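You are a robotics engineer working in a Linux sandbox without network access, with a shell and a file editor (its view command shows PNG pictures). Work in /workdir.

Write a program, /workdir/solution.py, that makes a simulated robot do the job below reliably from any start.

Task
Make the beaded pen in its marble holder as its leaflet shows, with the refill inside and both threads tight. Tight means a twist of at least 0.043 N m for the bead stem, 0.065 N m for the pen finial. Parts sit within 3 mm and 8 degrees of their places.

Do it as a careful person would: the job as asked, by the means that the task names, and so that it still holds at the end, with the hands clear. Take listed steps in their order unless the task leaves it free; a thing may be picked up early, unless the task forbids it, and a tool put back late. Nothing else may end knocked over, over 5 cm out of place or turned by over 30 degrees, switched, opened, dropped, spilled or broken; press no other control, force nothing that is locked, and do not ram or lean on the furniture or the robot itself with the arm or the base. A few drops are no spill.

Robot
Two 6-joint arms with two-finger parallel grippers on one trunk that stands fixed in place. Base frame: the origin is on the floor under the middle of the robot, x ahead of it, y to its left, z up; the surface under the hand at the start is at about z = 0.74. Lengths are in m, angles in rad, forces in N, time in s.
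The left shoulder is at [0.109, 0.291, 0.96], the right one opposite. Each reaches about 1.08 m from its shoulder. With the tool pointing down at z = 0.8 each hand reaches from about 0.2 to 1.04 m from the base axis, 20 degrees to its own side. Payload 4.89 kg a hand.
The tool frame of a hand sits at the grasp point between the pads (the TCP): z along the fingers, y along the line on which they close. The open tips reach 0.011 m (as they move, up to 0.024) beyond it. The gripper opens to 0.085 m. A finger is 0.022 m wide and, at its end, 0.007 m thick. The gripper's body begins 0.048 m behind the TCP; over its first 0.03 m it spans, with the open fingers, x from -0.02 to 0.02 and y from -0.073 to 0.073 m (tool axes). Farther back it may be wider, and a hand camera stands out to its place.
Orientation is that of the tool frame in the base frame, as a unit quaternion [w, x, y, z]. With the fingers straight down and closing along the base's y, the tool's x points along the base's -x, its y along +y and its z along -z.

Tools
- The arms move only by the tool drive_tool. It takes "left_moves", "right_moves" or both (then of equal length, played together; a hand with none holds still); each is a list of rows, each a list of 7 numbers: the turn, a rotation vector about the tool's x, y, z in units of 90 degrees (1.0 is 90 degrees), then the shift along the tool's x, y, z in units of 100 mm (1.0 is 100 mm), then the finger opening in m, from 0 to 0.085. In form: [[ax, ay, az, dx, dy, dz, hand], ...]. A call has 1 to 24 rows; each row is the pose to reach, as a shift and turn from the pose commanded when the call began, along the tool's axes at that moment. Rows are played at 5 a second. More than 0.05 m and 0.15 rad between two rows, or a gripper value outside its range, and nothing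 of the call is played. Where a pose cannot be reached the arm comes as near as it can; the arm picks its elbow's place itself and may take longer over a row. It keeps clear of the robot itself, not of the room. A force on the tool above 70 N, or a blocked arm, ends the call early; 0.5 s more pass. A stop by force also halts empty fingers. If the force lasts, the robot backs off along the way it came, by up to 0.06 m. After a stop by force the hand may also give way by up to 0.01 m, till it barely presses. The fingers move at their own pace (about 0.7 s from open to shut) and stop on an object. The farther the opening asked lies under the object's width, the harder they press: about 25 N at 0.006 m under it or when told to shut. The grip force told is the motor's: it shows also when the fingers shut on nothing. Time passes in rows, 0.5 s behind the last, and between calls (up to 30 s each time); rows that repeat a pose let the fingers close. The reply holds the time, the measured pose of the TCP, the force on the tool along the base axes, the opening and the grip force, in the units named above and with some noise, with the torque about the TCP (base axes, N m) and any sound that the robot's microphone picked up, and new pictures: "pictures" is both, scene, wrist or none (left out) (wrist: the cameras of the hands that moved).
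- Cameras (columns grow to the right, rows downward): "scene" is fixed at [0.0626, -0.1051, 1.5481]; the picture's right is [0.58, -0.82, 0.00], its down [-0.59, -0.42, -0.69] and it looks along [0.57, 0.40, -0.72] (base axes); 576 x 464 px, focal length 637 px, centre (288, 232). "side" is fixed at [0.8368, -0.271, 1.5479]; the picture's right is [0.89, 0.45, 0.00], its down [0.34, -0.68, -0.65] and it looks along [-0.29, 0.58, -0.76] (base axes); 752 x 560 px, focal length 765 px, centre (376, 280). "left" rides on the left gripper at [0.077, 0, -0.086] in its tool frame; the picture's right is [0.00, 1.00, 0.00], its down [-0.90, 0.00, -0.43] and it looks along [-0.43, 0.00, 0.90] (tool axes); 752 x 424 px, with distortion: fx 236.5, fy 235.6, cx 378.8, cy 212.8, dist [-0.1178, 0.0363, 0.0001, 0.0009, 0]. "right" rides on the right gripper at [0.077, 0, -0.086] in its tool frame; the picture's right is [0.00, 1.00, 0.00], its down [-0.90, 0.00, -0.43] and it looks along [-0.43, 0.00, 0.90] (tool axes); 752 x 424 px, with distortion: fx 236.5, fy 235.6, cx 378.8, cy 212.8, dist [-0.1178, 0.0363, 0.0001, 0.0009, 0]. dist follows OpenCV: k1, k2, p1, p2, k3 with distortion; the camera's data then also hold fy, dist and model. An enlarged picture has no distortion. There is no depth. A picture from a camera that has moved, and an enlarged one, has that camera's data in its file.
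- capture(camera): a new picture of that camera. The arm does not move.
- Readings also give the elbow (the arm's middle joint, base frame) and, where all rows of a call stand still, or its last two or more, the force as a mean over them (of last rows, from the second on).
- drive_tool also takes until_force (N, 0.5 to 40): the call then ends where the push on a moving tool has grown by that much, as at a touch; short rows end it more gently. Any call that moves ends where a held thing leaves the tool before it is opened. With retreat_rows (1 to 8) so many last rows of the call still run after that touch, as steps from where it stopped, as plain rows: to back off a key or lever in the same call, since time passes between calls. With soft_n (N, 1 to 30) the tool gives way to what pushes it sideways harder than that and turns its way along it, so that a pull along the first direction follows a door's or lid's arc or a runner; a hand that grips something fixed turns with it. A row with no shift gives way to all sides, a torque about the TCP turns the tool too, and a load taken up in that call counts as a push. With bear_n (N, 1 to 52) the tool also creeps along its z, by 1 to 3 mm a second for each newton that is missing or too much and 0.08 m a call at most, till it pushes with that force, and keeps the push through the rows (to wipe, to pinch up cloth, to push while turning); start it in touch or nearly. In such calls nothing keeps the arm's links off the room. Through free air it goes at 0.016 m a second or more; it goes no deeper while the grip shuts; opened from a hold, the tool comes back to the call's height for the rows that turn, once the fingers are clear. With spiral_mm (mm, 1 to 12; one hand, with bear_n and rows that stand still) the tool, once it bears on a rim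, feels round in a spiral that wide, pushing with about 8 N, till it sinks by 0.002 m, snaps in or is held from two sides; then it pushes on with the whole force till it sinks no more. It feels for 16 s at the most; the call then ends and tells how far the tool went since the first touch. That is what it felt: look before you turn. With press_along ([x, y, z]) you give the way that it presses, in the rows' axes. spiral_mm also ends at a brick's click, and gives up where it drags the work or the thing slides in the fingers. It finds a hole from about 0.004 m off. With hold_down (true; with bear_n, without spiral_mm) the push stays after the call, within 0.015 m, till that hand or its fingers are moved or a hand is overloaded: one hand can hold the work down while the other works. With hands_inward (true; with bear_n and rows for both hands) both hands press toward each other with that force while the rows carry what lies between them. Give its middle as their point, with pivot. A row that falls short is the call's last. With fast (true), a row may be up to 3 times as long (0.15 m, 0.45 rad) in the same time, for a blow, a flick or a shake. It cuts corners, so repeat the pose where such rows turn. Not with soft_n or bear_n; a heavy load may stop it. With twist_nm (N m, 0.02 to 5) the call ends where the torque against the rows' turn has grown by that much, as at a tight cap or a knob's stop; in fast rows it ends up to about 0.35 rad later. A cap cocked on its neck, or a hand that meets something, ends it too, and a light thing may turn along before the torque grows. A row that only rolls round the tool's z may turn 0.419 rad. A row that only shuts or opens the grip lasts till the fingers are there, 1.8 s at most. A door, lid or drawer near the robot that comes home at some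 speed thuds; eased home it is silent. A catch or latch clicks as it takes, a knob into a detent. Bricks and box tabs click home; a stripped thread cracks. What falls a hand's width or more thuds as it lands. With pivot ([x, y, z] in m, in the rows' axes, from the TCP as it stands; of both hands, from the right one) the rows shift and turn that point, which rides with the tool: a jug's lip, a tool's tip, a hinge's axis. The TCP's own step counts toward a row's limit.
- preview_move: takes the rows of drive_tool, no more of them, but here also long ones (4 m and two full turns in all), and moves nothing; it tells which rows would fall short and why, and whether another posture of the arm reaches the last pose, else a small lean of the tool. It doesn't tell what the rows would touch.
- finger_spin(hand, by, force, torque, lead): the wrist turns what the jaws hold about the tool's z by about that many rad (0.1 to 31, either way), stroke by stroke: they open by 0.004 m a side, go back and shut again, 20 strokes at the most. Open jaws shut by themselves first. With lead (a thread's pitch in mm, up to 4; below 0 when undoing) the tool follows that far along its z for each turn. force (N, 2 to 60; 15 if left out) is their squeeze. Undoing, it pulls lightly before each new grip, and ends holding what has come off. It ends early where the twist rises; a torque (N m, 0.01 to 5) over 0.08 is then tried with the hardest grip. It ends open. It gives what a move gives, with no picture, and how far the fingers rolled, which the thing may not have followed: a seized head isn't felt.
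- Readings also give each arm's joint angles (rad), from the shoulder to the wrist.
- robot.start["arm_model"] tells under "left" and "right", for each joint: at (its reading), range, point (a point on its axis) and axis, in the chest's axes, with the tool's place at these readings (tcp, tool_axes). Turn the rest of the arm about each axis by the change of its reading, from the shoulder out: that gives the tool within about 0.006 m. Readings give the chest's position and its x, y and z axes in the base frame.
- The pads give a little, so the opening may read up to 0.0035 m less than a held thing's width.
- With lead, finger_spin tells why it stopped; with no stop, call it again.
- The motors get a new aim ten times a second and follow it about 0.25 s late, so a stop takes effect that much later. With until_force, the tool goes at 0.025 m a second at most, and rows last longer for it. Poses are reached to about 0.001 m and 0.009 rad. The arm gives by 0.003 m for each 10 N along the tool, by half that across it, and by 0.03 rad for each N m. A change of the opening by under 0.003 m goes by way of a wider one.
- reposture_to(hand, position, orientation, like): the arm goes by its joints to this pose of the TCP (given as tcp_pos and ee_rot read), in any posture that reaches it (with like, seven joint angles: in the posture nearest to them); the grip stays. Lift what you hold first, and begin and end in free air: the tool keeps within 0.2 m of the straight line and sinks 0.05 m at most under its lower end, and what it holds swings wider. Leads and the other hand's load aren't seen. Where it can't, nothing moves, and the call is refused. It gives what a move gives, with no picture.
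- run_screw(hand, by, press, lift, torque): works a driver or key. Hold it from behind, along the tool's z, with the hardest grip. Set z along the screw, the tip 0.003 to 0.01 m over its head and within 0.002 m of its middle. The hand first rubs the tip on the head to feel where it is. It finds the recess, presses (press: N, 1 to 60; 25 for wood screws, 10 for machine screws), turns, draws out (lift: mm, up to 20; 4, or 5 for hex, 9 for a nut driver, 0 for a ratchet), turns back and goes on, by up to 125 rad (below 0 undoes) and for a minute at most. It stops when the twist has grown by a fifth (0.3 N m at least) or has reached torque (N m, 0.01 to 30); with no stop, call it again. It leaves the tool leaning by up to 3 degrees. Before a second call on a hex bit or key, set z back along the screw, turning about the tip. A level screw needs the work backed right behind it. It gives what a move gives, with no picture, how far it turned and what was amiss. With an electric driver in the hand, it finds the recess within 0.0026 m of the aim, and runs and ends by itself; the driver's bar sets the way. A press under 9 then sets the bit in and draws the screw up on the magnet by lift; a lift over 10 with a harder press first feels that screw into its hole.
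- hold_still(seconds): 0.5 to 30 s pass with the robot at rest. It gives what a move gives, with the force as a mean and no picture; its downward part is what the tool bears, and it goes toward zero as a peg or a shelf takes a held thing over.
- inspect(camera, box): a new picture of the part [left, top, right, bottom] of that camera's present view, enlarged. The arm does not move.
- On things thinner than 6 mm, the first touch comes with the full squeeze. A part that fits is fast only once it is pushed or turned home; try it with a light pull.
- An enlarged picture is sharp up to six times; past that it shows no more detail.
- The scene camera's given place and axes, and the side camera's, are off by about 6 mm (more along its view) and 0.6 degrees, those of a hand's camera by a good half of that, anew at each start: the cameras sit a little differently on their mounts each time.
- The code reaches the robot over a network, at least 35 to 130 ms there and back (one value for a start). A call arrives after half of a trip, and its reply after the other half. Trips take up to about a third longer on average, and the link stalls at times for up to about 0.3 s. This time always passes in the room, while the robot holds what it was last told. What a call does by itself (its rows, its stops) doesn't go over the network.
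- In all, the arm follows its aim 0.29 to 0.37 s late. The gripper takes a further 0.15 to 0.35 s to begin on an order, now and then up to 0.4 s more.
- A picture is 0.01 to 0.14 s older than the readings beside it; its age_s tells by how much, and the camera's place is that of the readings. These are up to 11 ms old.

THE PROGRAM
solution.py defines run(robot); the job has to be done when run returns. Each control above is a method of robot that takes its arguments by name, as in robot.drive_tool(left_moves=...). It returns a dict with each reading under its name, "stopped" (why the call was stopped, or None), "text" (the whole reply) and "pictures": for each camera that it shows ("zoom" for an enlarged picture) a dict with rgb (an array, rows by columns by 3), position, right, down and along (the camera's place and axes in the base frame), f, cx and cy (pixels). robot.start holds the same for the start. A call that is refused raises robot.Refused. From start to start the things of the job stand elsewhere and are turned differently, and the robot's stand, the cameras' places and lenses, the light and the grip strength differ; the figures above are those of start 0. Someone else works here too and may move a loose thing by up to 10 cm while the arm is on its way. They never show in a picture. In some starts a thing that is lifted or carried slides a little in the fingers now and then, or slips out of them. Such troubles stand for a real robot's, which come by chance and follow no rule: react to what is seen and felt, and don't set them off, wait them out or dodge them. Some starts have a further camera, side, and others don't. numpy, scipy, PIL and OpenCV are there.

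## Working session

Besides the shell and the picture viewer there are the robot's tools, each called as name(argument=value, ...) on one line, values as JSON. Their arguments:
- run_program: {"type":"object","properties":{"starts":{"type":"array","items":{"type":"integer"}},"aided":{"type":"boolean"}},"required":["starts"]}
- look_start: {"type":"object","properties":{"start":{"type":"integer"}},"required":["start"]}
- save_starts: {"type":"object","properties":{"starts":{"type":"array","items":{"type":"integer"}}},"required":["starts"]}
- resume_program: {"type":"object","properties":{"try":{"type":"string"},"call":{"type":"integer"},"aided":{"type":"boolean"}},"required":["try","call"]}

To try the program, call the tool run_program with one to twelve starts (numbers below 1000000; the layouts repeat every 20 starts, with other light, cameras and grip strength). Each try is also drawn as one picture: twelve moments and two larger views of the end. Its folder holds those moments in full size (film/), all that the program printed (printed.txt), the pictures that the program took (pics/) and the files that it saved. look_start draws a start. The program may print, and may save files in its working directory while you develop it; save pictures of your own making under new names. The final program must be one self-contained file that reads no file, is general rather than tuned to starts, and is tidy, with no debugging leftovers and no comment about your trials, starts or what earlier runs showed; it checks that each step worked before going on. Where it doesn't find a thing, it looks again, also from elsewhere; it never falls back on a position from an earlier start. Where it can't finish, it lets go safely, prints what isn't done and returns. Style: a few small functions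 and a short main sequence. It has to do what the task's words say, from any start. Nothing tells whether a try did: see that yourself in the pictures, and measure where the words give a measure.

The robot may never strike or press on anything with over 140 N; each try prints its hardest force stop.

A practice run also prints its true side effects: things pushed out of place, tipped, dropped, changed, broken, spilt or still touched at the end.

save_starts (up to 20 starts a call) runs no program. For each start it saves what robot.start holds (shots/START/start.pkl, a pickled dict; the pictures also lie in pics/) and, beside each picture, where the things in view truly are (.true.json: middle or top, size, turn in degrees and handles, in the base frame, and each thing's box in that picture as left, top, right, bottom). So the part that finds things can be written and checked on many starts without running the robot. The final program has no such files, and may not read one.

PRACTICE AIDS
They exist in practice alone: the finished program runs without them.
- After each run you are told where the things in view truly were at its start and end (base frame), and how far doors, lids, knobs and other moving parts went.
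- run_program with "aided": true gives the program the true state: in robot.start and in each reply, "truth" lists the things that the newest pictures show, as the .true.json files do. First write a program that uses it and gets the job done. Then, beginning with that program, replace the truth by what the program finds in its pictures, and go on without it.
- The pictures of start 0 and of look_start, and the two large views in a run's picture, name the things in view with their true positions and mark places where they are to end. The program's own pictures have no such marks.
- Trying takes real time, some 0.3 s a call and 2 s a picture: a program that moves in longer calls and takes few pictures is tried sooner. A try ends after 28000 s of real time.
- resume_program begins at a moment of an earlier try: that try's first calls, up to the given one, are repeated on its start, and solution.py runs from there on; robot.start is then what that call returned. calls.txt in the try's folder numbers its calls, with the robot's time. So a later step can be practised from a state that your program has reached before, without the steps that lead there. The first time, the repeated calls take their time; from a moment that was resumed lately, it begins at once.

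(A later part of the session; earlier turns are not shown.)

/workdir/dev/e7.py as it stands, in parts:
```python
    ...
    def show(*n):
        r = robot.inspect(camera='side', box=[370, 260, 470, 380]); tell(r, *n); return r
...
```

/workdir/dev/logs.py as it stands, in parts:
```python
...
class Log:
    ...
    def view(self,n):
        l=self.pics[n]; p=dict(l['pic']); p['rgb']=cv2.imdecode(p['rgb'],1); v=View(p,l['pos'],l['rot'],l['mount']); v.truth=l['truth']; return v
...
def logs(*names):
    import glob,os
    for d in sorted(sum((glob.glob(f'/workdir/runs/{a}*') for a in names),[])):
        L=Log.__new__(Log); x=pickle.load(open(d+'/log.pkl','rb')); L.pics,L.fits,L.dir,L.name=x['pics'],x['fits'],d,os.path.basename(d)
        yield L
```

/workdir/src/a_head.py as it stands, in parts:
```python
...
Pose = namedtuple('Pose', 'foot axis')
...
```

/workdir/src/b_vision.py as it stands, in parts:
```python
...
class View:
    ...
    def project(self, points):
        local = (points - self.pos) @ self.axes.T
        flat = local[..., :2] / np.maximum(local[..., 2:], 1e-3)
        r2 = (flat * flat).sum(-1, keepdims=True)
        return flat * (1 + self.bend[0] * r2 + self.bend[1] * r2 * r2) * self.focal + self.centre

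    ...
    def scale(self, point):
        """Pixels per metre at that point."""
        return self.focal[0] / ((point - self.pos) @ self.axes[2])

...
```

```bash
cd /workdir; tail -n 90 runs/020_start6/trace.txt | cut -c1-220
```

```text
1066.5    #568 drive l 1 [685.2 230.3 944.3] F [-0.8, 0.2, 0.2] Tz -0.01 0.04 w 0.0142 g 5.0 
1069.6    #569 drive l 12 [684.9 229.9 943.7] F [0.6, -0.8, 0.7] Tz 0.02 0.03 w 0.0142 g 4.8 
1071.0    #570 drive l 1 [684.9 229.8 943.7] F [-0.5, 0.1, 0.5] Tz 0.02 0.03 w 0.022 g 0.1 
1074.3    #571 drive l 13 [685.3 230.6 943.2] F [0.5, 0.1, -0.4] Tz -0.03 0.0 w 0.022 g 0.1 
1075.5    #572 drive l 1 [685.1 230.3 944.2] F [-0.8, -0.6, -0.4] Tz 0.01 -0.01 w 0.014 g 4.6 
1078.8    #573 drive l 13 [685.2 229.9 943.4] F [-0.1, 0.3, -0.2] Tz 0.0 -0.02 w 0.0136 g 4.4 
1080.0    #574 drive l 1 [685.2 229.9 943.4] F [-0.5, 0.2, 0.2] Tz 0.03 0.01 w 0.0224 g 0.1 
1083.3    #575 drive l 13 [685.3 230.9 942.4] F [-0.5, 0.6, -0.3] Tz -0.03 -0.04 w 0.0224 g 0.1 
1084.6    #576 drive l 1 [685.2 230.2 942.7] F [1.5, 0.1, -0.4] Tz 0.0 0.0 w 0.0141 g 4.9 
1087.8    #577 drive l 13 [684.9 229.9 942.5] F [1.1, 0.5, -0.5] Tz 0.01 -0.03 w 0.0134 g 4.1 
1089.1    #578 drive l 1 [684.8 229.8 942.5] F [-0.3, -0.2, 0.3] Tz -0.04 0.0 w 0.0223 g 0.0 
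1092.3    #579 drive l 13 [684.8 229.9 943.3] F [1.0, -0.3, 0.0] Tz 0.01 -0.02 w 0.0223 g 0.0 
1093.6    #580 drive l 1 [685.  229.8 943.2] F [-0.5, -0.5, -0.4] Tz 0.02 -0.01 w 0.0141 g 4.7 
1096.8    #581 drive l 13 [684.8 229.9 942.2] F [0.9, 0.6, -0.7] Tz 0.0 -0.01 w 0.0141 g 4.6 
1098.0    #582 drive l 1 [684.8 229.8 942.2] F [0.0, 0.7, 0.1] Tz -0.02 0.0 w 0.0228 g 0.0 
1101.3    #583 drive l 13 [685.2 229.7 942.1] F [0.5, 0.1, 0.6] Tz -0.02 -0.02 w 0.0228 g 0.1 
1102.5    #584 drive l 1 [685.2 229.6 942.1] F [0.0, 0.0, -0.4] Tz 0.01 0.02 w 0.0136 g 3.0 
1105.8    #585 drive l 13 [684.9 229.7 941.4] F [0.4, -0.4, 0.8] Tz 0.02 -0.05 w 0.0136 g 3.5 
1107.0    #586 drive l 1 [684.9 229.8 941.4] F [0.1, -0.2, 0.5] Tz -0.01 0.01 w 0.0225 g 0.0 
1110.3    #587 drive l 13 [685.2 229.8 940.9] F [0.3, 0.5, 0.4] Tz 0.0 0.01 w 0.0225 g 0.0 
1111.8    #588 drive l 1 [685.2 229.8 940.9] F [-0.5, -0.6, 0.3] Tz 0.04 0.01 w 0.0136 g 4.0 
1115.8    #589 drive l 13 [684.7 229.9 941.7] F [0.0, 0.8, -1.6] Tz 0.03 0.01 w 0.0136 g 3.3 
1118.0    #590 drive l 1 [684.7 229.8 941.8] F [-0.8, 0.2, 0.3] Tz 0.01 0.0 w 0.0219 g 0.1 
1121.2    #591 drive l 13 [684.6 229.7 941.5] F [0.7, 0.4, -0.7] Tz 0.0 0.01 w 0.0219 g 0.1 
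1122.5    #592 drive l 1 [684.6 229.8 941.6] F [-0.5, 0.0, -0.2] Tz 0.01 0.0 w 0.0138 g 4.7 
1125.7    #593 drive l 13 [684.6 229.3 940.5] F [0.9, 0.9, 0.3] Tz -0.02 -0.02 w 0.0137 g 4.0 
1127.0    #594 drive l 1 [684.7 229.3 940.5] F [0.4, 0.0, 1.1] Tz -0.01 -0.01 w 0.0219 g 0.0 
1130.2    #595 drive l 13 [684.6 229.3 939.6] F [0.2, 0.2, 0.0] Tz -0.02 0.01 w 0.0219 g 0.0 
1131.5    #596 drive l 1 [684.7 229.4 939.8] F [1.0, 1.0, -0.4] Tz -0.01 0.03 w 0.0141 g 5.7 
1134.7    #597 drive l 13 [684.9 230.5 940.5] F [0.7, -0.1, -0.7] Tz 0.04 -0.02 w 0.0141 g 5.2 
1136.0    #598 drive l 1 [684.9 230.5 940.5] F [0.7, 0.6, -0.1] Tz -0.03 0.0 w 0.0229 g 0.1 
1139.2    #599 drive l 13 [685.4 229.4 939. ] F [-0.4, -0.7, 0.5] Tz 0.01 0.0 w 0.0229 g 0.0 
1140.5    #600 drive l 1 [685.4 229.3 938.9] F [-0.2, -0.2, -0.2] Tz 0.01 -0.06 w 0.0135 g 3.5 
1143.7    #601 drive l 13 [685.2 229.8 940.1] F [0.1, -1.5, -0.1] Tz 0.01 -0.02 w 0.0141 g 5.7 
1144.9    #602 drive l 1 [685.3 229.8 940.1] F [0.9, 0.1, -0.5] Tz 0.0 0.0 w 0.023 g 0.1 
1147.0    #603 drive l 7 [683.6 229.  939.9] F [0.4, -1.1, 0.5] Tz 0.01 -0.01 w 0.023 g 0.0 
1148.2    #604 drive l 1 [683.6 229.  940. ] F [0.1, 0.2, -0.3] Tz 0.0 -0.02 w 0.0142 g 20.5 
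1149.1    #605 drive l 1 [684.9 229.7 940.1] F [-1.0, 0.3, 0.3] Tz 0.08 -0.06 w 0.0142 g 20.4 
1149.1 <twist -> 0.0697
1149.9    #606 drive l 1 [684.6 229.4 940.1] F [-0.2, 0.0, 2.1] Tz 0.1 -0.1 w 0.0142 g 20.3 
1149.9 <twist -> 0.0945
1150.9    #607 drive l 1 [684.8 230.1 940. ] F [-0.8, -0.3, 1.3] Tz 0.09 -0.06 w 0.0142 g 21.1 
1150.9 <twist -> 0.0679
1151.7    #608 drive l 1 [684.8 230.  940. ] F [-0.1, -0.4, 2.3] Tz 0.1 -0.06 w 0.0142 g 21.0 
1151.7 <twist -> 0.0801
1152.6    #609 drive l 1 [684.9 230.  940. ] F [-0.6, -0.9, 4.9] Tz 0.06 -0.07 w 0.0142 g 20.8 
1152.6 <twist -> 0.063
1153.4    #610 drive l 1 [684.8 229.3 939.9] F [0.3, 0.3, 4.4] Tz 0.06 -0.09 w 0.0142 g 20.6 
1153.4 <twist -> 0.0708
1154.2    #611 drive l 1 [685.  229.6 939.8] F [-0.2, 0.4, 2.3] Tz 0.1 -0.07 w 0.0142 g 21.6 
1154.2 <twist -> 0.0792
1155.1    #612 drive l 1 [684.8 229.7 939.8] F [-0.4, 0.5, 2.7] Tz 0.07 -0.05 w 0.0142 g 20.5 
1155.1 <twist -> 0.0593
1156.0    #613 drive l 1 [684.1 229.6 939.5] F [1.8, 0.5, 3.8] Tz 0.03 -0.05 w 0.0142 g 20.7 
1156.0 <twist -> 0.0375
1156.8    #614 drive l 1 [684.2 229.7 939.5] F [-0.1, 1.2, 3.1] Tz 0.06 -0.08 w 0.0134 g 20.8 
1156.8 <twist -> 0.0711
1157.7    #615 drive l 1 [684.2 229.8 939.5] F [0.3, 0.9, 4.0] Tz 0.05 -0.09 w 0.0134 g 20.7 
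1157.7 <twist -> 0.0667
1158.5    #616 drive l 1 [684.1 229.9 939.5] F [0.0, 0.2, 0.7] Tz 0.07 -0.04 w 0.0134 g 20.9 
1158.5 <twist -> 0.0552
1159.3    #617 drive l 1 [685.  229.7 939.5] F [-0.9, 1.5, 1.3] Tz 0.08 -0.06 w 0.0134 g 21.1 
1159.3 <twist -> 0.0646
1160.2    #618 drive l 1 [684.6 229.3 939.6] F [0.9, 1.0, -0.1] Tz 0.06 -0.01 w 0.0134 g 20.8 
1160.2 <twist -> 0.0272
1161.0    #619 drive l 1 [685.4 229.5 939.5] F [-0.3, 1.2, 0.2] Tz 0.05 -0.06 w 0.0139 g 21.1 
1161.0 <twist -> 0.0472
1161.9    #620 drive l 1 [685.3 229.7 939.5] F [-0.3, 0.6, 0.2] Tz 0.02 -0.07 w 0.0139 g 20.9 
1161.9 <twist -> 0.0441
1162.8    #621 drive l 1 [684.5 230.1 939.9] F [-0.7, -0.7, 0.4] Tz 0.11 -0.05 w 0.0139 g 21.2 
1162.8 <twist -> 0.083
1163.6    #622 drive l 1 [684.6 230.1 939.6] F [0.1, 0.1, 0.6] Tz 0.09 -0.09 w 0.0139 g 20.9 
1163.6 <twist -> 0.0851
1164.5    #623 drive l 1 [683.8 230.5 939.7] F [0.2, -0.3, 0.1] Tz 0.1 -0.1 w 0.0139 g 20.9 
1164.5 <twist -> 0.11
1165.3    #624 drive l 1 [684.5 230.  939.4] F [0.2, 0.6, 0.1] Tz 0.07 -0.11 w 0.0139 g 20.8 
1165.3 <twist -> 0.0891
1166.2    #625 drive l 1 [684.5 230.1 939.4] F [0.0, -0.6, 0.0] Tz 0.09 -0.14 w 0.0139 g 20.6 
1166.2 <twist -> 0.111
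1166.2 <tighten -> 
1167.4    #626 drive l 1 [684.5 230.1 939.4] F [0.3, -0.4, 0.3] Tz 0.03 0.0 w 0.0296 g 0.0 
1168.7    #627 drive l 1 [684.5 230.1 939.4] F [0.9, -0.1, 0.0] Tz 0.0 -0.04 w 0.0141 g 3.1 
1170.1    #628 drive r 1 [678.3 223.  804.8] F [0.6, -0.2, -0.2] Tz -0.04 0.0 w 0.0405 g 0.1 
1171.5    #629 drive r 4 [630.4 173.1 818.8] F [-0.1, 0.1, 0.2] Tz 0.01 0.04 w 0.0405 g 0.1 
1174.2    #630 drive r 10 [ 566.  -222.  1000.6] F [0.1, -0.8, 0.0] Tz 0.01 0.03 w 0.0405 g 0.0 
1175.0    #631 drive l 1 [686.5 229.1 939.6] F [-0.2, 0.4, 0.3] Tz 0.0 -0.03 w 0.0141 g 3.3 
1175.9    #632 drive l 1 [686.4 229.2 939.6] F [0.8, -0.7, 0.2] Tz 0.03 0.02 w 0.0141 g 3.6 
1177.2    #633 drive l 1 [686.5 229.2 939.6] F [-0.4, -1.0, -0.2] Tz 0.01 0.0 w 0.0305 g 0.1 
1178.2    #634 drive l 2 [684.5 227.9 973.9] F [0.0, 0.5, 0.1] Tz 0.01 0.02 w 0.0305 g 0.1 
1178.2 mount [  -2.4  -30.2 -109.8    1.3   -7.4    4.3] holder [0.7 0.2 0.7]
```

```bash
cd /workdir; grep -n "PRINT\|DROP\|brass\|STOP\|sound\|heard" runs/020_start6/trace.txt | cut -c1-260 | tail -50
```

```text
443: 627.4 FIT 74 pic [84] brass bead score 0.54 moved [-3.4 -6.3  0. ] foot [565.   15.1 740. ] top [565.   15.1 748. ] lean 0.0 truth [0.347, 0.108, 0.006] 90 [-0.002, 0.015]
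445: 627.4 <best_grip brass bead -> [0.0, 0.0, 0.0]
447: 630.5 FIT 75 pic [85] brass bead score 0.55 moved [1.6 2.9 0. ] foot [565.   15.3 740. ] top [565.   15.3 748. ] lean 0.0 truth [0.347, 0.108, 0.006] 90 [-0.002, 0.015]
449: 630.5 <best_grip brass bead -> [0.75, 0.0, 0.0]
451: 634.4 FIT 76 pic [86] brass bead score 0.10 moved [ 9.8 11.6  0. ] foot [683.1 169.1 740. ] top [683.1 169.1 748. ] lean 0.0 truth [0.686, 0.23, 0.84] 1 [0.836, 0.844]
453: 634.4 <best_grip brass bead -> [0.0, 0.0, 0.0]
455: 638.2 FIT 77 pic [87] brass bead score 0.31 moved [ 8.4 -1.5  0. ] foot [623.7 355.  740. ] top [623.7 355.  748. ] lean 0.0 truth [0.686, 0.23, 0.84] 1 [0.836, 0.844]
459: 641.8 <best_grip brass bead -> [0.0, 0.0, 0.0]
461: 646.0 FIT 78 pic [89] brass bead score 0.54 moved [-0.1 -0.3  0. ] foot [565.1  15.3 740. ] top [565.1  15.3 748. ] lean 0.0 truth [0.347, 0.108, 0.006] 90 [-0.002, 0.015]
463: 646.0 <best_grip brass bead -> [0.0, 0.0, 0.0]
465: 651.5 FIT 79 pic [90] brass bead score 0.34 moved [-1.4 -9.1  0. ] foot [640.8 401.5 740. ] top [640.8 401.5 748. ] lean 0.0 truth [0.686, 0.23, 0.84] 1 [0.836, 0.844]
467: 651.5 <best_grip brass bead -> [0.0, 0.0, 0.0]
469: 656.0 FIT 80 pic [91] brass bead score 0.30 moved [-4.4  4.6  0. ] foot [616.8 359.2 740. ] top [616.8 359.2 748. ] lean 0.0 truth [0.686, 0.23, 0.84] 1 [0.836, 0.844]
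471: 656.0 <best_grip brass bead -> [0.0, 0.0, 0.0]
473: 661.3 FIT 81 pic [92] brass bead score 0.33 moved [-6.9 11.8  0. ] foot [431.3  44.4 740. ] top [431.3  44.4 748. ] lean 0.0 truth [0.347, 0.108, 0.006] 90 [-0.002, 0.015]
477: 666.6 <best_grip brass bead -> [0.0, 0.0, 0.0]
479: 672.6 FIT 82 pic [94] brass bead score 0.54 moved [ 0.  -6.3  0. ] foot [565.2  15.5 740. ] top [565.2  15.5 748. ] lean 0.0 truth [0.347, 0.108, 0.006] 90 [-0.002, 0.015]
481: 672.6 <best_grip brass bead -> [0.0, 0.0, 0.0]
483: 676.6 FIT 83 pic [95] brass bead score 0.55 moved [0.7 5.8 0. ] foot [564.9  15.5 740. ] top [564.9  15.5 748. ] lean 0.0 truth [0.347, 0.108, 0.006] 90 [-0.002, 0.015]
487: 682.6 <best_grip brass bead -> [0.0, 0.0, 0.0]
489: 689.2 FIT 84 pic [97] brass bead score 0.55 moved [-1.7 -2.4  0. ] foot [564.9  15.6 740. ] top [564.9  15.6 748. ] lean 0.0 truth [0.347, 0.108, 0.006] 90 [-0.002, 0.015]
491: 689.2 <best_grip brass bead -> [0.0, 0.0, 0.0]
493: 695.5 FIT 85 pic [98] brass bead score 0.34 moved [  3.1 -10.4   0. ] foot [637.6 401.5 740. ] top [637.6 401.5 748. ] lean 0.0 truth [0.686, 0.23, 0.84] 1 [0.836, 0.844]
495: 695.5 <best_grip brass bead -> [0.0, 0.0, 0.0]
497: 701.0 FIT 86 pic [99] brass bead score 0.31 moved [5.9 3.4 0. ] foot [766.4 360.4 740. ] top [766.4 360.4 748. ] lean 0.0 truth [0.686, 0.23, 0.84] 1 [0.836, 0.844]
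499: 701.0 <best_grip brass bead -> [0.0, 0.0, 0.0]
501: 706.1 FIT 87 pic [100] brass bead score 0.31 moved [-3.2  4.4  0. ] foot [616.4 359.3 740. ] top [616.4 359.3 748. ] lean 0.0 truth [0.686, 0.23, 0.84] 1 [0.836, 0.844]
505: 711.0 <best_grip brass bead -> [0.0, 0.0, 0.0]
507: 716.4 FIT 88 pic [102] brass bead score 0.53 moved [-1.1 -3.8  0. ] foot [565.   15.1 740. ] top [565.   15.1 748. ] lean 0.0 truth [0.347, 0.108, 0.006] 90 [-0.002, 0.015]
509: 716.4 <best_grip brass bead -> [0.0, 0.0, 0.0]
511: 721.6 FIT 89 pic [103] brass bead score 0.34 moved [ 0.4 -3.5  0. ] foot [637.6 401.4 740. ] top [637.6 401.4 748. ] lean 0.0 truth [0.686, 0.23, 0.84] 1 [0.836, 0.844]
513: 721.6 <best_grip brass bead -> [0.0, 0.0, 0.0]
515: 725.7 FIT 90 pic [104] brass bead score 0.33 moved [-4.4 -1.9  0. ] foot [616.7 359.  740. ] top [616.7 359.  748. ] lean 0.0 truth [0.686, 0.23, 0.84] 1 [0.836, 0.844]
517: 725.7 <best_grip brass bead -> [0.0, 0.0, 0.0]
519: 729.4 FIT 91 pic [105] brass bead score 0.33 moved [-9.7 -9.2  0. ] foot [431.4 232.7 740. ] top [431.4 232.7 748. ] lean 0.0 truth [0.347, 0.108, 0.006] 90 [-0.002, 0.015]
523: 734.6 <best_grip brass bead -> [0.0, 0.0, 0.0]
525: 740.2 FIT 92 pic [107] brass bead score 0.53 moved [-3.7 -6.4  0. ] foot [564.8  15.  740. ] top [564.8  15.  748. ] lean 0.0 truth [0.347, 0.108, 0.006] 90 [-0.002, 0.015]
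527: 740.2 <best_grip brass bead -> [0.9, 0.0, 0.0]
529: 744.9 FIT 93 pic [108] brass bead score 0.09 moved [13.6 12.8  0. ] foot [686.1 172.3 740. ] top [686.1 172.3 748. ] lean 0.0 truth [0.686, 0.23, 0.84] 1 [0.836, 0.844]
531: 744.9 <best_grip brass bead -> [0.0, 0.0, 0.0]
533: 749.4 FIT 94 pic [109] brass bead score 0.54 moved [2.4 5.9 0. ] foot [564.9  15.4 740. ] top [564.9  15.4 748. ] lean 0.0 truth [0.347, 0.108, 0.006] 90 [-0.002, 0.015]
535: 749.4 <best_grip brass bead -> [0.0, 0.0, 0.0]
537: 754.3 FIT 95 pic [110] brass bead score 0.32 moved [-0.7  2.7  0. ] foot [616.8 359.1 740. ] top [616.8 359.1 748. ] lean 0.0 truth [0.686, 0.23, 0.84] 1 [0.836, 0.844]
539: 754.3 PRINT brass bead it is not found on the table
562: 790.3 DROP finial [552.3 140.8 789.5]
584: 823.6 DROP finial [584.9 130.3 965.5]
585: 824.9    #445 drive l 1 [585.  131.2 965.4] F [0.3, 0.1, 0.0] Tz 0.03 0.01 w 0.0302 g 0.0  heard: thud
586: 824.9 PRINT finial dropped on purpose
623: 878.1    #477 drive l 1 [686.  228.9 942.9] F [-0.5, 0.0, 0.4] Tz 0.02 -0.01 w 0.0245 g 0.1  heard: thud
658: 953.7 PRINT finial it is not on its thread
```

```bash
cd /workdir; grep -n "PRINT\|DROP\|STOP\|sound\|heard\|<take\|<set_aside" runs/020_start6/trace.txt | cut -c1-200 | head -60; grep -n "brass" runs/020_start6/trace.txt | cut -c1-230 | head -14
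```

```text
39:  52.5 <take barrel -> True
63:  76.4 <take stem -> True
150: 184.9 <take brass bead -> True
153: 188.6 DROP brass bead [649.8 203.8 965.5]
154: 190.0    #122 drive l 1 [649.5 203.9 965.7] F [-0.8, 0.4, 0.6] Tz 0.0 0.0 w 0.03 g 0.1  heard: thud
155: 190.9    #123 drive l 1 [649.5 204.  965.7] F [-0.3, 0.3, -0.6] Tz 0.01 0.03 w 0.03 g 0.0  heard: thud, thud
170: 213.5 <take brass bead -> True
193: 245.2 <take teal bead -> True
196: 248.9 DROP teal bead [565.1 199.1 965. ]
197: 250.2    #157 drive l 1 [565.2 199.1 964.9] F [-0.1, -0.1, 0.3] Tz 0.0 0.03 w 0.0305 g 0.1  heard: thud
215: 278.1 <take teal bead -> True
223: 291.9 <set_aside -> 
235: 314.4 <take teal bead -> True
260: 347.8 <take pink bead -> True
264: 354.6 DROP pink bead [554.4 109.4 794.1]
284: 385.6 <take pink bead -> True
293: 402.5 <set_aside -> 
305: 425.7 <take pink bead -> True
330: 461.1 <take daisy bead -> True
335: 471.1 DROP daisy bead [657.5 106.9 791.9]
353: 500.8 <take daisy bead -> True
377: 533.4 <take purple bead -> True
402: 567.8 <take white bead -> True
405: 573.1 DROP white bead [691.1  -6.4 966.1]
406: 574.5    #329 drive l 1 [691.   -6.6 966.1] F [-0.6, 0.1, -0.2] Tz 0.04 0.02 w 0.0294 g 0.1  heard: thud
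422: 600.6 <take white bead -> True
539: 754.3 PRINT brass bead it is not found on the table
558: 783.4 <take finial -> True
562: 790.3 DROP finial [552.3 140.8 789.5]
581: 819.5 <take finial -> True
584: 823.6 DROP finial [584.9 130.3 965.5]
585: 824.9    #445 drive l 1 [585.  131.2 965.4] F [0.3, 0.1, 0.0] Tz 0.03 0.01 w 0.0302 g 0.0  heard: thud
586: 824.9 PRINT finial dropped on purpose
603: 850.4 <take finial -> True
623: 878.1    #477 drive l 1 [686.  228.9 942.9] F [-0.5, 0.0, 0.4] Tz 0.02 -0.01 w 0.0245 g 0.1  heard: thud
658: 953.7 PRINT finial it is not on its thread
690:1001.5 <take finial -> True
698:1016.1 <set_aside -> 
715:1045.3 <take finial -> True
141: 169.7 <best_grip brass bead -> [0.0, 0.0, 0.0]
143: 172.3 FIT 25 pic [20] brass bead score 0.93 moved [0.8 0.3 0. ] foot [499.4 266.9 740. ] top [499.4 266.9 748. ] lean 0.0 truth [0.5, 0.267, 0.744] 0 [0.74, 0.748]
144: 172.3 <best_grip brass bead -> [0.0, 0.0, 0.0]
146: 180.4 FIT 26 pic [21] brass bead score 0.89 moved [0.4 0.2 0. ] foot [499.8 267.2 740. ] top [499.8 267.2 748. ] lean 0.0 truth [0.5, 0.267, 0.744] 0 [0.74, 0.748]
150: 184.9 <take brass bead -> True
153: 188.6 DROP brass bead [649.8 203.8 965.5]
161: 199.0 <best_grip brass bead -> [0.0, 0.0, 0.0]
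163: 201.0 FIT 28 pic [24] brass bead score 0.93 moved [0.9 0.2 0. ] foot [557.5  73.  740. ] top [557.5  73.  748. ] lean 0.0 truth [0.558, 0.073, 0.744] 0 [0.74, 0.748]
164: 201.0 <best_grip brass bead -> [0.0, 0.0, 0.0]
166: 209.2 FIT 29 pic [25] brass bead score 0.89 moved [ 0.2 -0.1  0. ] foot [557.7  73.  740. ] top [557.7  73.  748. ] lean 0.0 truth [0.558, 0.073, 0.744] 0 [0.74, 0.748]
170: 213.5 <take brass bead -> True
176: 219.4 FIT 31 pic [28] brass bead score 0.79 moved [-0.2  1.4 -0. ] foot [686.4 232.  937.9] top [686.4 232.1 945.9] lean 0.1 truth [0.687, 0.23, 0.94] 0 [0.936, 0.944]
183: 229.3 FIT 32 pic [29] brass bead score 0.85 moved [-5.1  1.8  0. ] foot [680.8 231.6 740. ] top [684.9 230.3 843.9] lean 2.4 truth [0.685, 0.23, 0.84] 0 [0.836, 0.844]
441: 622.1 <best_grip brass bead -> [0.0, 0.0, 0.0]
```

```bash
cd /workdir; cat dev/showlog.py; for r in 019 020; do for d in runs/${r}_*; do echo $d; grep -A1 "FIT.*finial" $d/trace.txt | grep -v "^--" | grep "FIT\|LYING" | awk '{ if ($0 ~ /LYING/) print "      ", $0; else print }' | sed -e 's/moved.*foot \[/foot [/' -e 's/top \[[^]]*\]//' | cut -c1-170 | grep -v "lean [0-9.]* truth \[[0-9., ]*0\.9[0-9]*\]" | head -14; done; done 2>&1 | head -150
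```

```text
import sys, pickle
from PIL import Image, ImageDraw
def show(items, out='pics/m.png', cols=4, scale=0.6, crop=None):
    ims=[]
    for tag,rgb in items:
        im=Image.fromarray(rgb)
        if crop: im=im.crop(crop)
        im=im.resize((int(im.width*scale),int(im.height*scale)),Image.LANCZOS)
        ImageDraw.Draw(im).text((3,3),tag,fill=(255,255,0)); ims.append(im)
    w=max(i.width for i in ims);h=max(i.height for i in ims)
    W=Image.new('RGB',(w*cols,h*((len(ims)+cols-1)//cols)))
    for j,im in enumerate(ims): W.paste(im,((j%cols)*w,(j//cols)*h))
    W.save(out)
runs/019_start13
 565.2 FIT 79 pic [87] finial score 0.68 foot [658.7 205.5 740. ]  lean 0.0 truth [0.66, 0.204, 0.747] 0 [0.74, 0.754]
        565.2 LYING score 0.65 middle [658.8 208.7 747. ] heading 1.31
 575.8 FIT 80 pic [88] finial score 0.77 foot [660.6 204.3 740. ]  lean 0.0 truth [0.66, 0.204, 0.747] 0 [0.74, 0.754]
 595.3 FIT 82 pic [91] finial score 0.68 foot [657.9 203.6 740. ]  lean 0.0 truth [0.659, 0.203, 0.747] 0 [0.74, 0.754]
        595.3 LYING score 0.66 middle [656.3 203.6 747. ] heading -2.88
 605.1 FIT 83 pic [92] finial score 0.78 foot [660.1 202.  740. ]  lean 0.0 truth [0.659, 0.203, 0.747] 0 [0.74, 0.754]
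 625.1 FIT 85 pic [95] finial score 0.68 foot [659.9 202.8 740. ]  lean 0.0 truth [0.661, 0.202, 0.747] 0 [0.74, 0.754]
        625.1 LYING score 0.66 middle [660.  206.1 747. ] heading 1.31
 635.1 FIT 86 pic [96] finial score 0.78 foot [662.1 201.5 740. ]  lean 0.0 truth [0.661, 0.202, 0.747] 0 [0.74, 0.754]
runs/019_start14
 740.4 FIT 98 pic [110] finial score 0.67 foot [501.1  98.  740. ]  lean 0.0 truth [0.502, 0.097, 0.747] 0 [0.74, 0.754]
        740.4 LYING score 0.64 middle [501.1 101.3 747. ] heading 1.31
 750.8 FIT 99 pic [111] finial score 0.75 foot [502.4  96.9 740. ]  lean 0.0 truth [0.502, 0.097, 0.747] 0 [0.74, 0.754]
 770.1 FIT 101 pic [114] finial score 0.66 foot [543.8 139.  740. ]  lean 0.0 truth [0.544, 0.138, 0.747] 0 [0.74, 0.754]
        770.1 LYING score 0.66 middle [543.8 142.7 747. ] heading 1.31
 779.8 FIT 102 pic [115] finial score 0.76 foot [544.9 138.5 740. ]  lean 0.0 truth [0.544, 0.138, 0.747] 0 [0.74, 0.754]
 798.6 FIT 104 pic [118] finial score 0.66 foot [543.9 140.3 740. ]  lean 0.0 truth [0.544, 0.14, 0.747] 0 [0.74, 0.754]
        798.6 LYING score 0.66 middle [543.9 143.9 747. ] heading 1.31
 808.3 FIT 105 pic [119] finial score 0.77 foot [545.  139.8 740. ]  lean 0.0 truth [0.544, 0.14, 0.747] 0 [0.74, 0.754]
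 894.2 FIT 113 pic [134] finial score 0.62 foot [667.  358.3 740. ]  lean 0.0 truth [0.666, 0.356, 0.747] 87 [0.737, 0.757]
        894.2 LYING score 0.74 middle [665.7 359.7 747. ] heading 3.14
 906.0 FIT 114 pic [135] finial score 0.55 foot [671.2 356.4 747. ]  lean 90.0 truth [0.666, 0.356, 0.747] 87 [0.737, 0.757]
 920.2 FIT 115 pic [137] finial score 0.70 foot [667.6 351.6 740. ]  lean 0.0 truth [0.667, 0.349, 0.747] 90 [0.739, 0.755]
        920.2 LYING score 0.72 middle [666.8 351.6 747. ] heading 3.14
runs/019_start16
 698.4 FIT 98 pic [109] finial score 0.08 foot [949.6 436.7 740. ]  lean 0.0 truth [0.738, 0.153, 0.747] 0 [0.74, 0.754]
        698.4 LYING score 0.11 middle [953.3 431.  747. ] heading 0.26
 707.9 FIT 99 pic [111] finial score 0.85 foot [738.5 153.1 740. ]  lean 0.0 truth [0.738, 0.153, 0.747] 0 [0.74, 0.754]
 717.5 FIT 100 pic [112] finial score 0.67 foot [738.9 152.9 740. ]  lean 0.0 truth [0.738, 0.153, 0.747] 0 [0.74, 0.754]
 737.8 FIT 102 pic [115] finial score 0.86 foot [740.2 152.2 740. ]  lean 0.0 truth [0.74, 0.152, 0.747] 0 [0.74, 0.754]
 747.1 FIT 103 pic [116] finial score 0.70 foot [740.3 152.4 740. ]  lean 0.0 truth [0.74, 0.152, 0.747] 0 [0.74, 0.754]
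 769.0 FIT 105 pic [119] finial score 0.86 foot [741.1 152.6 740. ]  lean 0.0 truth [0.741, 0.152, 0.747] 0 [0.74, 0.754]
 778.6 FIT 106 pic [120] finial score 0.70 foot [741.3 152.8 740. ]  lean 0.0 truth [0.741, 0.152, 0.747] 0 [0.74, 0.754]
runs/019_start2
 591.8 FIT 84 pic [93] finial score 0.65 foot [766.8 254.4 740. ]  lean 0.0 truth [0.767, 0.253, 0.747] 0 [0.74, 0.754]
        591.8 LYING score 0.62 middle [765.2 254.7 747. ] heading 3.14
 602.3 FIT 85 pic [94] finial score 0.78 foot [767.8 252.8 740. ]  lean 0.0 truth [0.767, 0.253, 0.747] 0 [0.74, 0.754]
 622.2 FIT 87 pic [97] finial score 0.65 foot [767.7 255.  740. ]  lean 0.0 truth [0.768, 0.254, 0.747] 0 [0.74, 0.754]
        622.2 LYING score 0.63 middle [767.7 257.9 747. ] heading 1.31
 632.4 FIT 88 pic [98] finial score 0.81 foot [769.1 254.1 740. ]  lean 0.0 truth [0.768, 0.254, 0.747] 0 [0.74, 0.754]
 652.3 FIT 90 pic [101] finial score 0.67 foot [767.8 254.4 740. ]  lean 0.0 truth [0.768, 0.253, 0.747] 0 [0.74, 0.754]
        652.3 LYING score 0.61 middle [766.3 254.6 747. ] heading 3.14
 662.1 FIT 91 pic [102] finial score 0.79 foot [769.1 253.5 740. ]  lean 0.0 truth [0.768, 0.253, 0.747] 0 [0.74, 0.754]
runs/019_start5
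 520.8 FIT 77 pic [83] finial score 0.72 foot [813.  109.2 740. ]  lean 0.0 truth [0.812, 0.109, 0.747] 0 [0.74, 0.754]
        520.8 LYING score 0.68 middle [811.8 109.3 747. ] heading 3.14
 531.0 FIT 78 pic [84] finial score 0.80 foot [813.1 109.3 740. ]  lean 0.0 truth [0.812, 0.109, 0.747] 0 [0.74, 0.754]
 551.3 FIT 80 pic [87] finial score 0.63 foot [813.4 109.6 740. ]  lean 0.0 truth [0.813, 0.109, 0.747] 0 [0.74, 0.754]
        551.3 LYING score 0.67 middle [813.  108.7 747. ] heading 3.14
 561.2 FIT 81 pic [88] finial score 0.80 foot [813.9 108.7 740. ]  lean 0.0 truth [0.813, 0.109, 0.747] 0 [0.74, 0.754]
 582.7 FIT 83 pic [91] finial score 0.72 foot [813.4 110.3 740. ]  lean 0.0 truth [0.813, 0.11, 0.747] 0 [0.74, 0.754]
        582.7 LYING score 0.67 middle [812.2 110.3 747. ] heading 3.14
 593.9 FIT 84 pic [92] finial score 0.80 foot [813.8 110.5 740. ]  lean 0.0 truth [0.813, 0.11, 0.747] 0 [0.74, 0.754]
runs/019_start9
 753.8 FIT 100 pic [112] finial score 0.66 foot [642.9 206.8 740. ]  lean 0.0 truth [0.643, 0.206, 0.747] 0 [0.74, 0.754]
        753.8 LYING score 0.64 middle [641.8 207.1 747. ] heading -2.88
 763.5 FIT 101 pic [113] finial score 0.79 foot [643.8 206.1 740. ]  lean 0.0 truth [0.643, 0.206, 0.747] 0 [0.74, 0.754]
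 781.8 FIT 103 pic [116] finial score 0.83 foot [682.5 218.  740. ]  lean 0.0 truth [0.682, 0.218, 0.747] 0 [0.74, 0.754]
 791.4 FIT 104 pic [117] finial score 0.71 foot [682.4 217.8 740. ]  lean 0.0 truth [0.682, 0.218, 0.747] 0 [0.74, 0.754]
 816.5 FIT 105 pic [119] finial score 0.67 foot [664.4  97.  740. ]  lean 0.0 truth [0.665, 0.096, 0.747] 0 [0.74, 0.754]
        816.5 LYING score 0.65 middle [663.1  97.4 747. ] heading 3.14
 826.6 FIT 106 pic [120] finial score 0.84 foot [665.1  96.  740. ]  lean 0.0 truth [0.665, 0.096, 0.747] 0 [0.74, 0.754]
 846.2 FIT 108 pic [123] finial score 0.65 foot [674.6 115.  740. ]  lean 0.0 truth [0.675, 0.114, 0.747] 0 [0.74, 0.754]
        846.2 LYING score 0.66 middle [675.2 113.9 747. ] heading -0.79
 855.7 FIT 109 pic [124] finial score 0.84 foot [675.3 114.1 740. ]  lean 0.0 truth [0.675, 0.114, 0.747] 0 [0.74, 0.754]
runs/020_start1
 711.4 FIT 87 pic [105] finial score 0.81 foot [838.8 205.1 740. ]  lean 0.0 truth [0.838, 0.205, 0.747] 0 [0.74, 0.754]
 719.5 FIT 88 pic [106] finial score 0.76 foot [838.4 205.2 740. ]  lean 0.0 truth [0.838, 0.205, 0.747] 0 [0.74, 0.754]
 746.9 FIT 90 pic [109] finial score 0.61 foot [653.5  57.8 740. ]  lean 0.0 truth [0.653, 0.058, 0.747] 87 [0.737, 0.757]
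        746.9 LYING score 0.68 middle [652.4  58.1 747. ] heading 2.09
 756.7 FIT 91 pic [110] finial score 0.60 foot [654.1  56.4 740. ]  lean 0.0 truth [0.653, 0.058, 0.747] 87 [0.737, 0.757]
 778.4 FIT 93 pic [113] finial score 0.57 foot [713.5  78.7 740. ]  lean 0.0 truth [0.711, 0.076, 0.747] 87 [0.739, 0.755]
        778.4 LYING score 0.70 middle [710.5  75.6 747. ] heading -2.62
 789.7 FIT 94 pic [114] finial score 0.82 foot [716.   78.4 747. ]  lean 90.0 truth [0.711, 0.076, 0.747] 87 [0.739, 0.755]
 820.1 FIT 95 pic [116] finial score 0.63 foot [643.9  97.6 740. ]  lean 0.0 truth [0.644, 0.096, 0.747] 0 [0.74, 0.754]
        820.1 LYING score 0.66 middle [643.9 100.8 747. ] heading 1.31
 829.9 FIT 96 pic [117] finial score 0.82 foot [644.7  96.4 740. ]  lean 0.0 truth [0.644, 0.096, 0.747] 0 [0.74, 0.754]
runs/020_start10
 903.9 FIT 116 pic [139] finial score 0.82 foot [517.9 157.5 740. ]  lean 0.0 truth [0.517, 0.157, 0.747] 0 [0.74, 0.754]
 913.6 FIT 117 pic [140] finial score 0.76 foot [518.  157.5 740. ]  lean 0.0 truth [0.517, 0.157, 0.747] 0 [0.74, 0.754]
 936.5 FIT 119 pic [143] finial score 0.34 foot [282.  424.2 740. ]  lean 0.0 truth [0.703, 0.316, 0.747] 87 [0.737, 0.757]
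        936.5 LYING score 0.40 middle [281.9 423.6 747. ] heading -1.31
 947.6 FIT 120 pic [145] finial score 0.31 foot [281.8 424.5 740. ]  lean 0.0 truth [0.703, 0.316, 0.747] 87 [0.737, 0.757]
        947.6 LYING score 0.41 middle [282.6 421.8 747. ] heading -1.31
 950.2 FIT 121 pic [146] finial score 0.36 foot [281.9 402.8 740. ]  lean 0.0 truth [0.703, 0.316, 0.747] 87 [0.737, 0.757]
        950.2 LYING score 0.39 middle [280.6 400.7 747. ] heading 3.14
 960.7 FIT 122 pic [148] finial score 0.18 foot [543.6 180.9 740. ]  lean 0.0 truth [0.703, 0.316, 0.747] 87 [0.737, 0.757]
        960.7 LYING score 0.24 middle [536.6 187.9 747. ] heading -0.79
 965.9 FIT 123 pic [149] finial score 0.65 foot [703.9 316.6 740. ]  lean 0.0 truth [0.703, 0.316, 0.747] 87 [0.737, 0.757]
        965.9 LYING score 0.75 middle [702.5 316.4 747. ] heading 3.14
 970.8 FIT 124 pic [150] finial score 0.43 foot [532.  607.5 740. ]  lean 0.0 truth [0.703, 0.316, 0.747] 87 [0.737, 0.757]
        970.8 LYING score 0.48 middle [530.9 607.8 747. ] heading 1.57
runs/020_start15
 565.5 FIT 72 pic [79] finial score 0.72 foot [557.5  77.3 740. ]  lean 0.0 truth [0.558, 0.076, 0.747] 0 [0.74, 0.754]
        565.5 LYING score 0.69 middle [556.2  77.2 747. ] heading -2.62
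 575.8 FIT 73 pic [80] finial score 0.84 foot [558.   76.5 740. ]  lean 0.0 truth [0.558, 0.076, 0.747] 0 [0.74, 0.754]
 600.6 FIT 75 pic [83] finial score 0.71 foot [707.7 130.2 740. ]  lean 0.0 truth [0.707, 0.13, 0.747] 87 [0.737, 0.757]
        600.6 LYING score 0.75 middle [707.9 130.2 747. ] heading 0.26
 610.8 FIT 76 pic [84] finial score 0.73 foot [707.4 131.  740. ]  lean 0.0 truth [0.707, 0.13, 0.747] 87 [0.737, 0.757]
 638.8 FIT 78 pic [87] finial score 0.82 foot [578.5 164.5 740. ]  lean 0.0 truth [0.578, 0.164, 0.747] 0 [0.74, 0.754]
 647.1 FIT 79 pic [88] finial score 0.82 foot [578.1 164.6 740. ]  lean 0.0 truth [0.578, 0.164, 0.747] 0 [0.74, 0.754]
runs/020_start18
 719.2 FIT 83 pic [94] finial score 0.68 foot [523.  261.8 740. ]  lean 0.0 truth [0.523, 0.262, 0.747] 0 [0.74, 0.754]
        719.2 LYING score 0.64 middle [522.7 261.7 747. ] heading -0.79
 728.7 FIT 84 pic [95] finial score 0.79 foot [523.5 262.  740. ]  lean 0.0 truth [0.523, 0.262, 0.747] 0 [0.74, 0.754]
 752.3 FIT 86 pic [98] finial score 0.70 foot [527.1 181.7 740. ]  lean 0.0 truth [0.527, 0.177, 0.747] 137 [0.735, 0.759]
        752.3 LYING score 0.66 middle [525.5 181.8 747. ] heading 3.14
 762.4 FIT 87 pic [99] finial score 0.52 foot [528.6 178.5 740. ]  lean 0.0 truth [0.527, 0.177, 0.747] 137 [0.735, 0.759]
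 785.3 FIT 89 pic [102] finial score 0.62 foot [438.1 133.2 740. ]  lean 0.0 truth [0.437, 0.13, 0.747] 87 [0.737, 0.757]
        785.3 LYING score 0.68 middle [436.4 130.  747. ] heading -2.62
 795.0 FIT 90 pic [103] finial score 0.59 foot [439.3 131.2 740. ]  lean 0.0 truth [0.437, 0.13, 0.747] 87 [0.737, 0.757]
 925.1 FIT 95 pic [110] finial score 0.61 foot [751.8 523.8 740. ]  lean 0.0 truth [0.749, 0.523, 0.747] 87 [0.737, 0.757]
        925.1 LYING score 0.66 middle [748.3 522.9 747. ] heading -1.57
 938.2 FIT 96 pic [111] finial score 0.58 foot [749.7 524.8 740. ]  lean 0.0 truth [0.749, 0.523, 0.747] 87 [0.737, 0.757]
runs/020_start3
 875.7 FIT 104 pic [120] finial score 0.60 foot [450.7  62.6 740. ]  lean 0.0 truth [0.451, 0.062, 0.747] 0 [0.74, 0.754]
        875.7 LYING score 0.63 middle [450.8  66.2 747. ] heading 1.31
 886.0 FIT 105 pic [121] finial score 0.80 foot [451.9  61.9 740. ]  lean 0.0 truth [0.451, 0.062, 0.747] 0 [0.74, 0.754]
 908.9 FIT 107 pic [124] finial score 0.64 foot [339.5  51.7 740. ]  lean 0.0 truth [0.34, 0.048, 0.747] 87 [0.737, 0.757]
        908.9 LYING score 0.66 middle [338.6  52.1 747. ] heading 1.57
 918.8 FIT 108 pic [125] finial score 0.60 foot [340.2  48.4 740. ]  lean 0.0 truth [0.34, 0.048, 0.747] 87 [0.737, 0.757]
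 944.0 FIT 110 pic [128] finial score 0.62 foot [349.    0.3 740. ]  lean 0.0 truth [0.349, 0.0, 0.747] 87 [0.737, 0.757]
        944.0 LYING score 0.63 middle [348.5   0.3 747. ] heading -0.00
 954.1 FIT 111 pic [129] finial score 0.62 foot [349.1  -0.4 740. ]  lean 0.0 truth [0.349, 0.0, 0.747] 87 [0.737, 0.757]
1085.5 FIT 116 pic [136] finial score 0.34 foot [280.5 408.1 740. ]  lean 0.0 truth [0.548, 0.904, 0.007] 180 [0.0, 0.014]
       1085.5 LYING score 0.43 middle [279.2 407.3 747. ] heading 3.14
1095.4 FIT 117 pic [138] finial score 0.64 foot [465.3 190.9 740. ]  lean 0.0 truth [0.548, 0.904, 0.007] 180 [0.0, 0.014]
       1095.4 LYING score 0.70 middle [463.5 191.7 747. ] heading 3.14
1099.7 FIT 118 pic [139] finial score 0.36 foot [281.   23.6 740. ]  lean 0.0 truth [0.548, 0.904, 0.007] 180 [0.0, 0.014]
runs/020_start6
 760.1 FIT 96 pic [111] finial score 0.12 foot [662.  173.5 740. ]  lean 0.0 truth [0.565, 0.015, 0.747] 0 [0.74, 0.754]
        760.1 LYING score 0.16 middle [667.7 180.  747. ] heading 2.88
 768.7 FIT 97 pic [113] finial score 0.65 foot [564.6  16.4 740. ]  lean 0.0 truth [0.565, 0.015, 0.747] 0 [0.74, 0.754]
        768.7 LYING score 0.67 middle [564.3  15.1 747. ] heading -1.57
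 779.1 FIT 98 pic [114] finial score 0.78 foot [565.6  14.8 740. ]  lean 0.0 truth [0.565, 0.015, 0.747] 0 [0.74, 0.754]
 805.1 FIT 100 pic [117] finial score 0.63 foot [582.3 131.7 740. ]  lean 0.0 truth [0.582, 0.131, 0.747] 90 [0.739, 0.755]
        805.1 LYING score 0.66 middle [580.9 131.6 747. ] heading -2.88
 814.9 FIT 101 pic [118] finial score 0.62 foot [583.8 130.9 740. ]  lean 0.0 truth [0.582, 0.131, 0.747] 90 [0.739, 0.755]
 835.8 FIT 103 pic [121] finial score 0.61 foot [612.7  66.  740. ]  lean 0.0 truth [0.613, 0.066, 0.747] 90 [0.739, 0.755]
        835.8 LYING score 0.66 middle [613.   65.6 747. ] heading -0.52
 845.8 FIT 104 pic [122] finial score 0.55 foot [614.5  65.1 740. ]  lean 0.0 truth [0.613, 0.066, 0.747] 90 [0.739, 0.755]
 970.9 FIT 109 pic [129] finial score 0.35 foot [431.4 412.1 740. ]  lean 0.0 truth [0.844, 0.12, 0.747] 87 [0.737, 0.757]
        970.9 LYING score 0.42 middle [431.8 417.9 747. ] heading -1.31
 980.4 FIT 110 pic [131] finial score 0.33 foot [436.2 421.2 740. ]  lean 0.0 truth [0.844, 0.12, 0.747] 87 [0.737, 0.757]
```

```bash
cd /workdir; cat > dev/tfin.py <<'E'
from logs import *
items=[]
def crop(L,k):
    f=L.fits[k]; v=L.view(f['views'][0]); p=Pose(*f['out'])
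    c=v.project(p.foot+0.007*Z); r=int(0.016*v.scale(p.foot))
    img=cv2.getRectSubPix(v.rgb,(2*r,2*r),tuple(c.tolist()))
    T=[t for t in v.truth if 'finial' in t['name']]
    return ('%s %d t%s r%d'%(L.name[-7:],k,T[0]['tilt'] if T else '?',r),cv2.resize(img,(200,200),interpolation=cv2.INTER_CUBIC))
for run,ks in (('019_start13',(79,80)),('019_start16',(99,100)),('020_start1/',(87,88,90,91,93,94,95,96)),('020_start15',(72,73,75,76)),('020_start18',(86,87,89,90,95,96)),('020_start3',(104,105,107,108,110,111)),('020_start6',(100,101,103,104))):
    L=Log(run.rstrip('/')) if not run.endswith('/') else next(l for l in logs('020_start1') if l.name=='020_start1')
    L.name=L.dir
    items+=[crop(L,k) for k in ks]
show(items,cols=8,scale=1)
E
cd dev && python3 tfin.py; ls -la pics 2>/dev/null | head -3; ls -la ../pics/m.png; cd ..; python3 dev/tfin.py; ls -la pics/m.png
```

```text
-rw-r--r-- 1 agent agent 534077 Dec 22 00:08 ../pics/m.png
-rw-r--r-- 1 agent agent 1228564 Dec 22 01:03 pics/m.pngTraceback (most recent call last):
  File "/workdir/dev/tfin.py", line 13, in <module>
    show(items,cols=8,scale=1)
    ~~~~^^^^^^^^^^^^^^^^^^^^^^
  File "/workdir/dev/showlog.py", line 13, in show
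    W.save(out)
    ~~~~~~^^^^^
    fp = builtins.open(filename, "w+b")
FileNotFoundError: [Errno 2] No such file or directory: 'pics/m.png'
```

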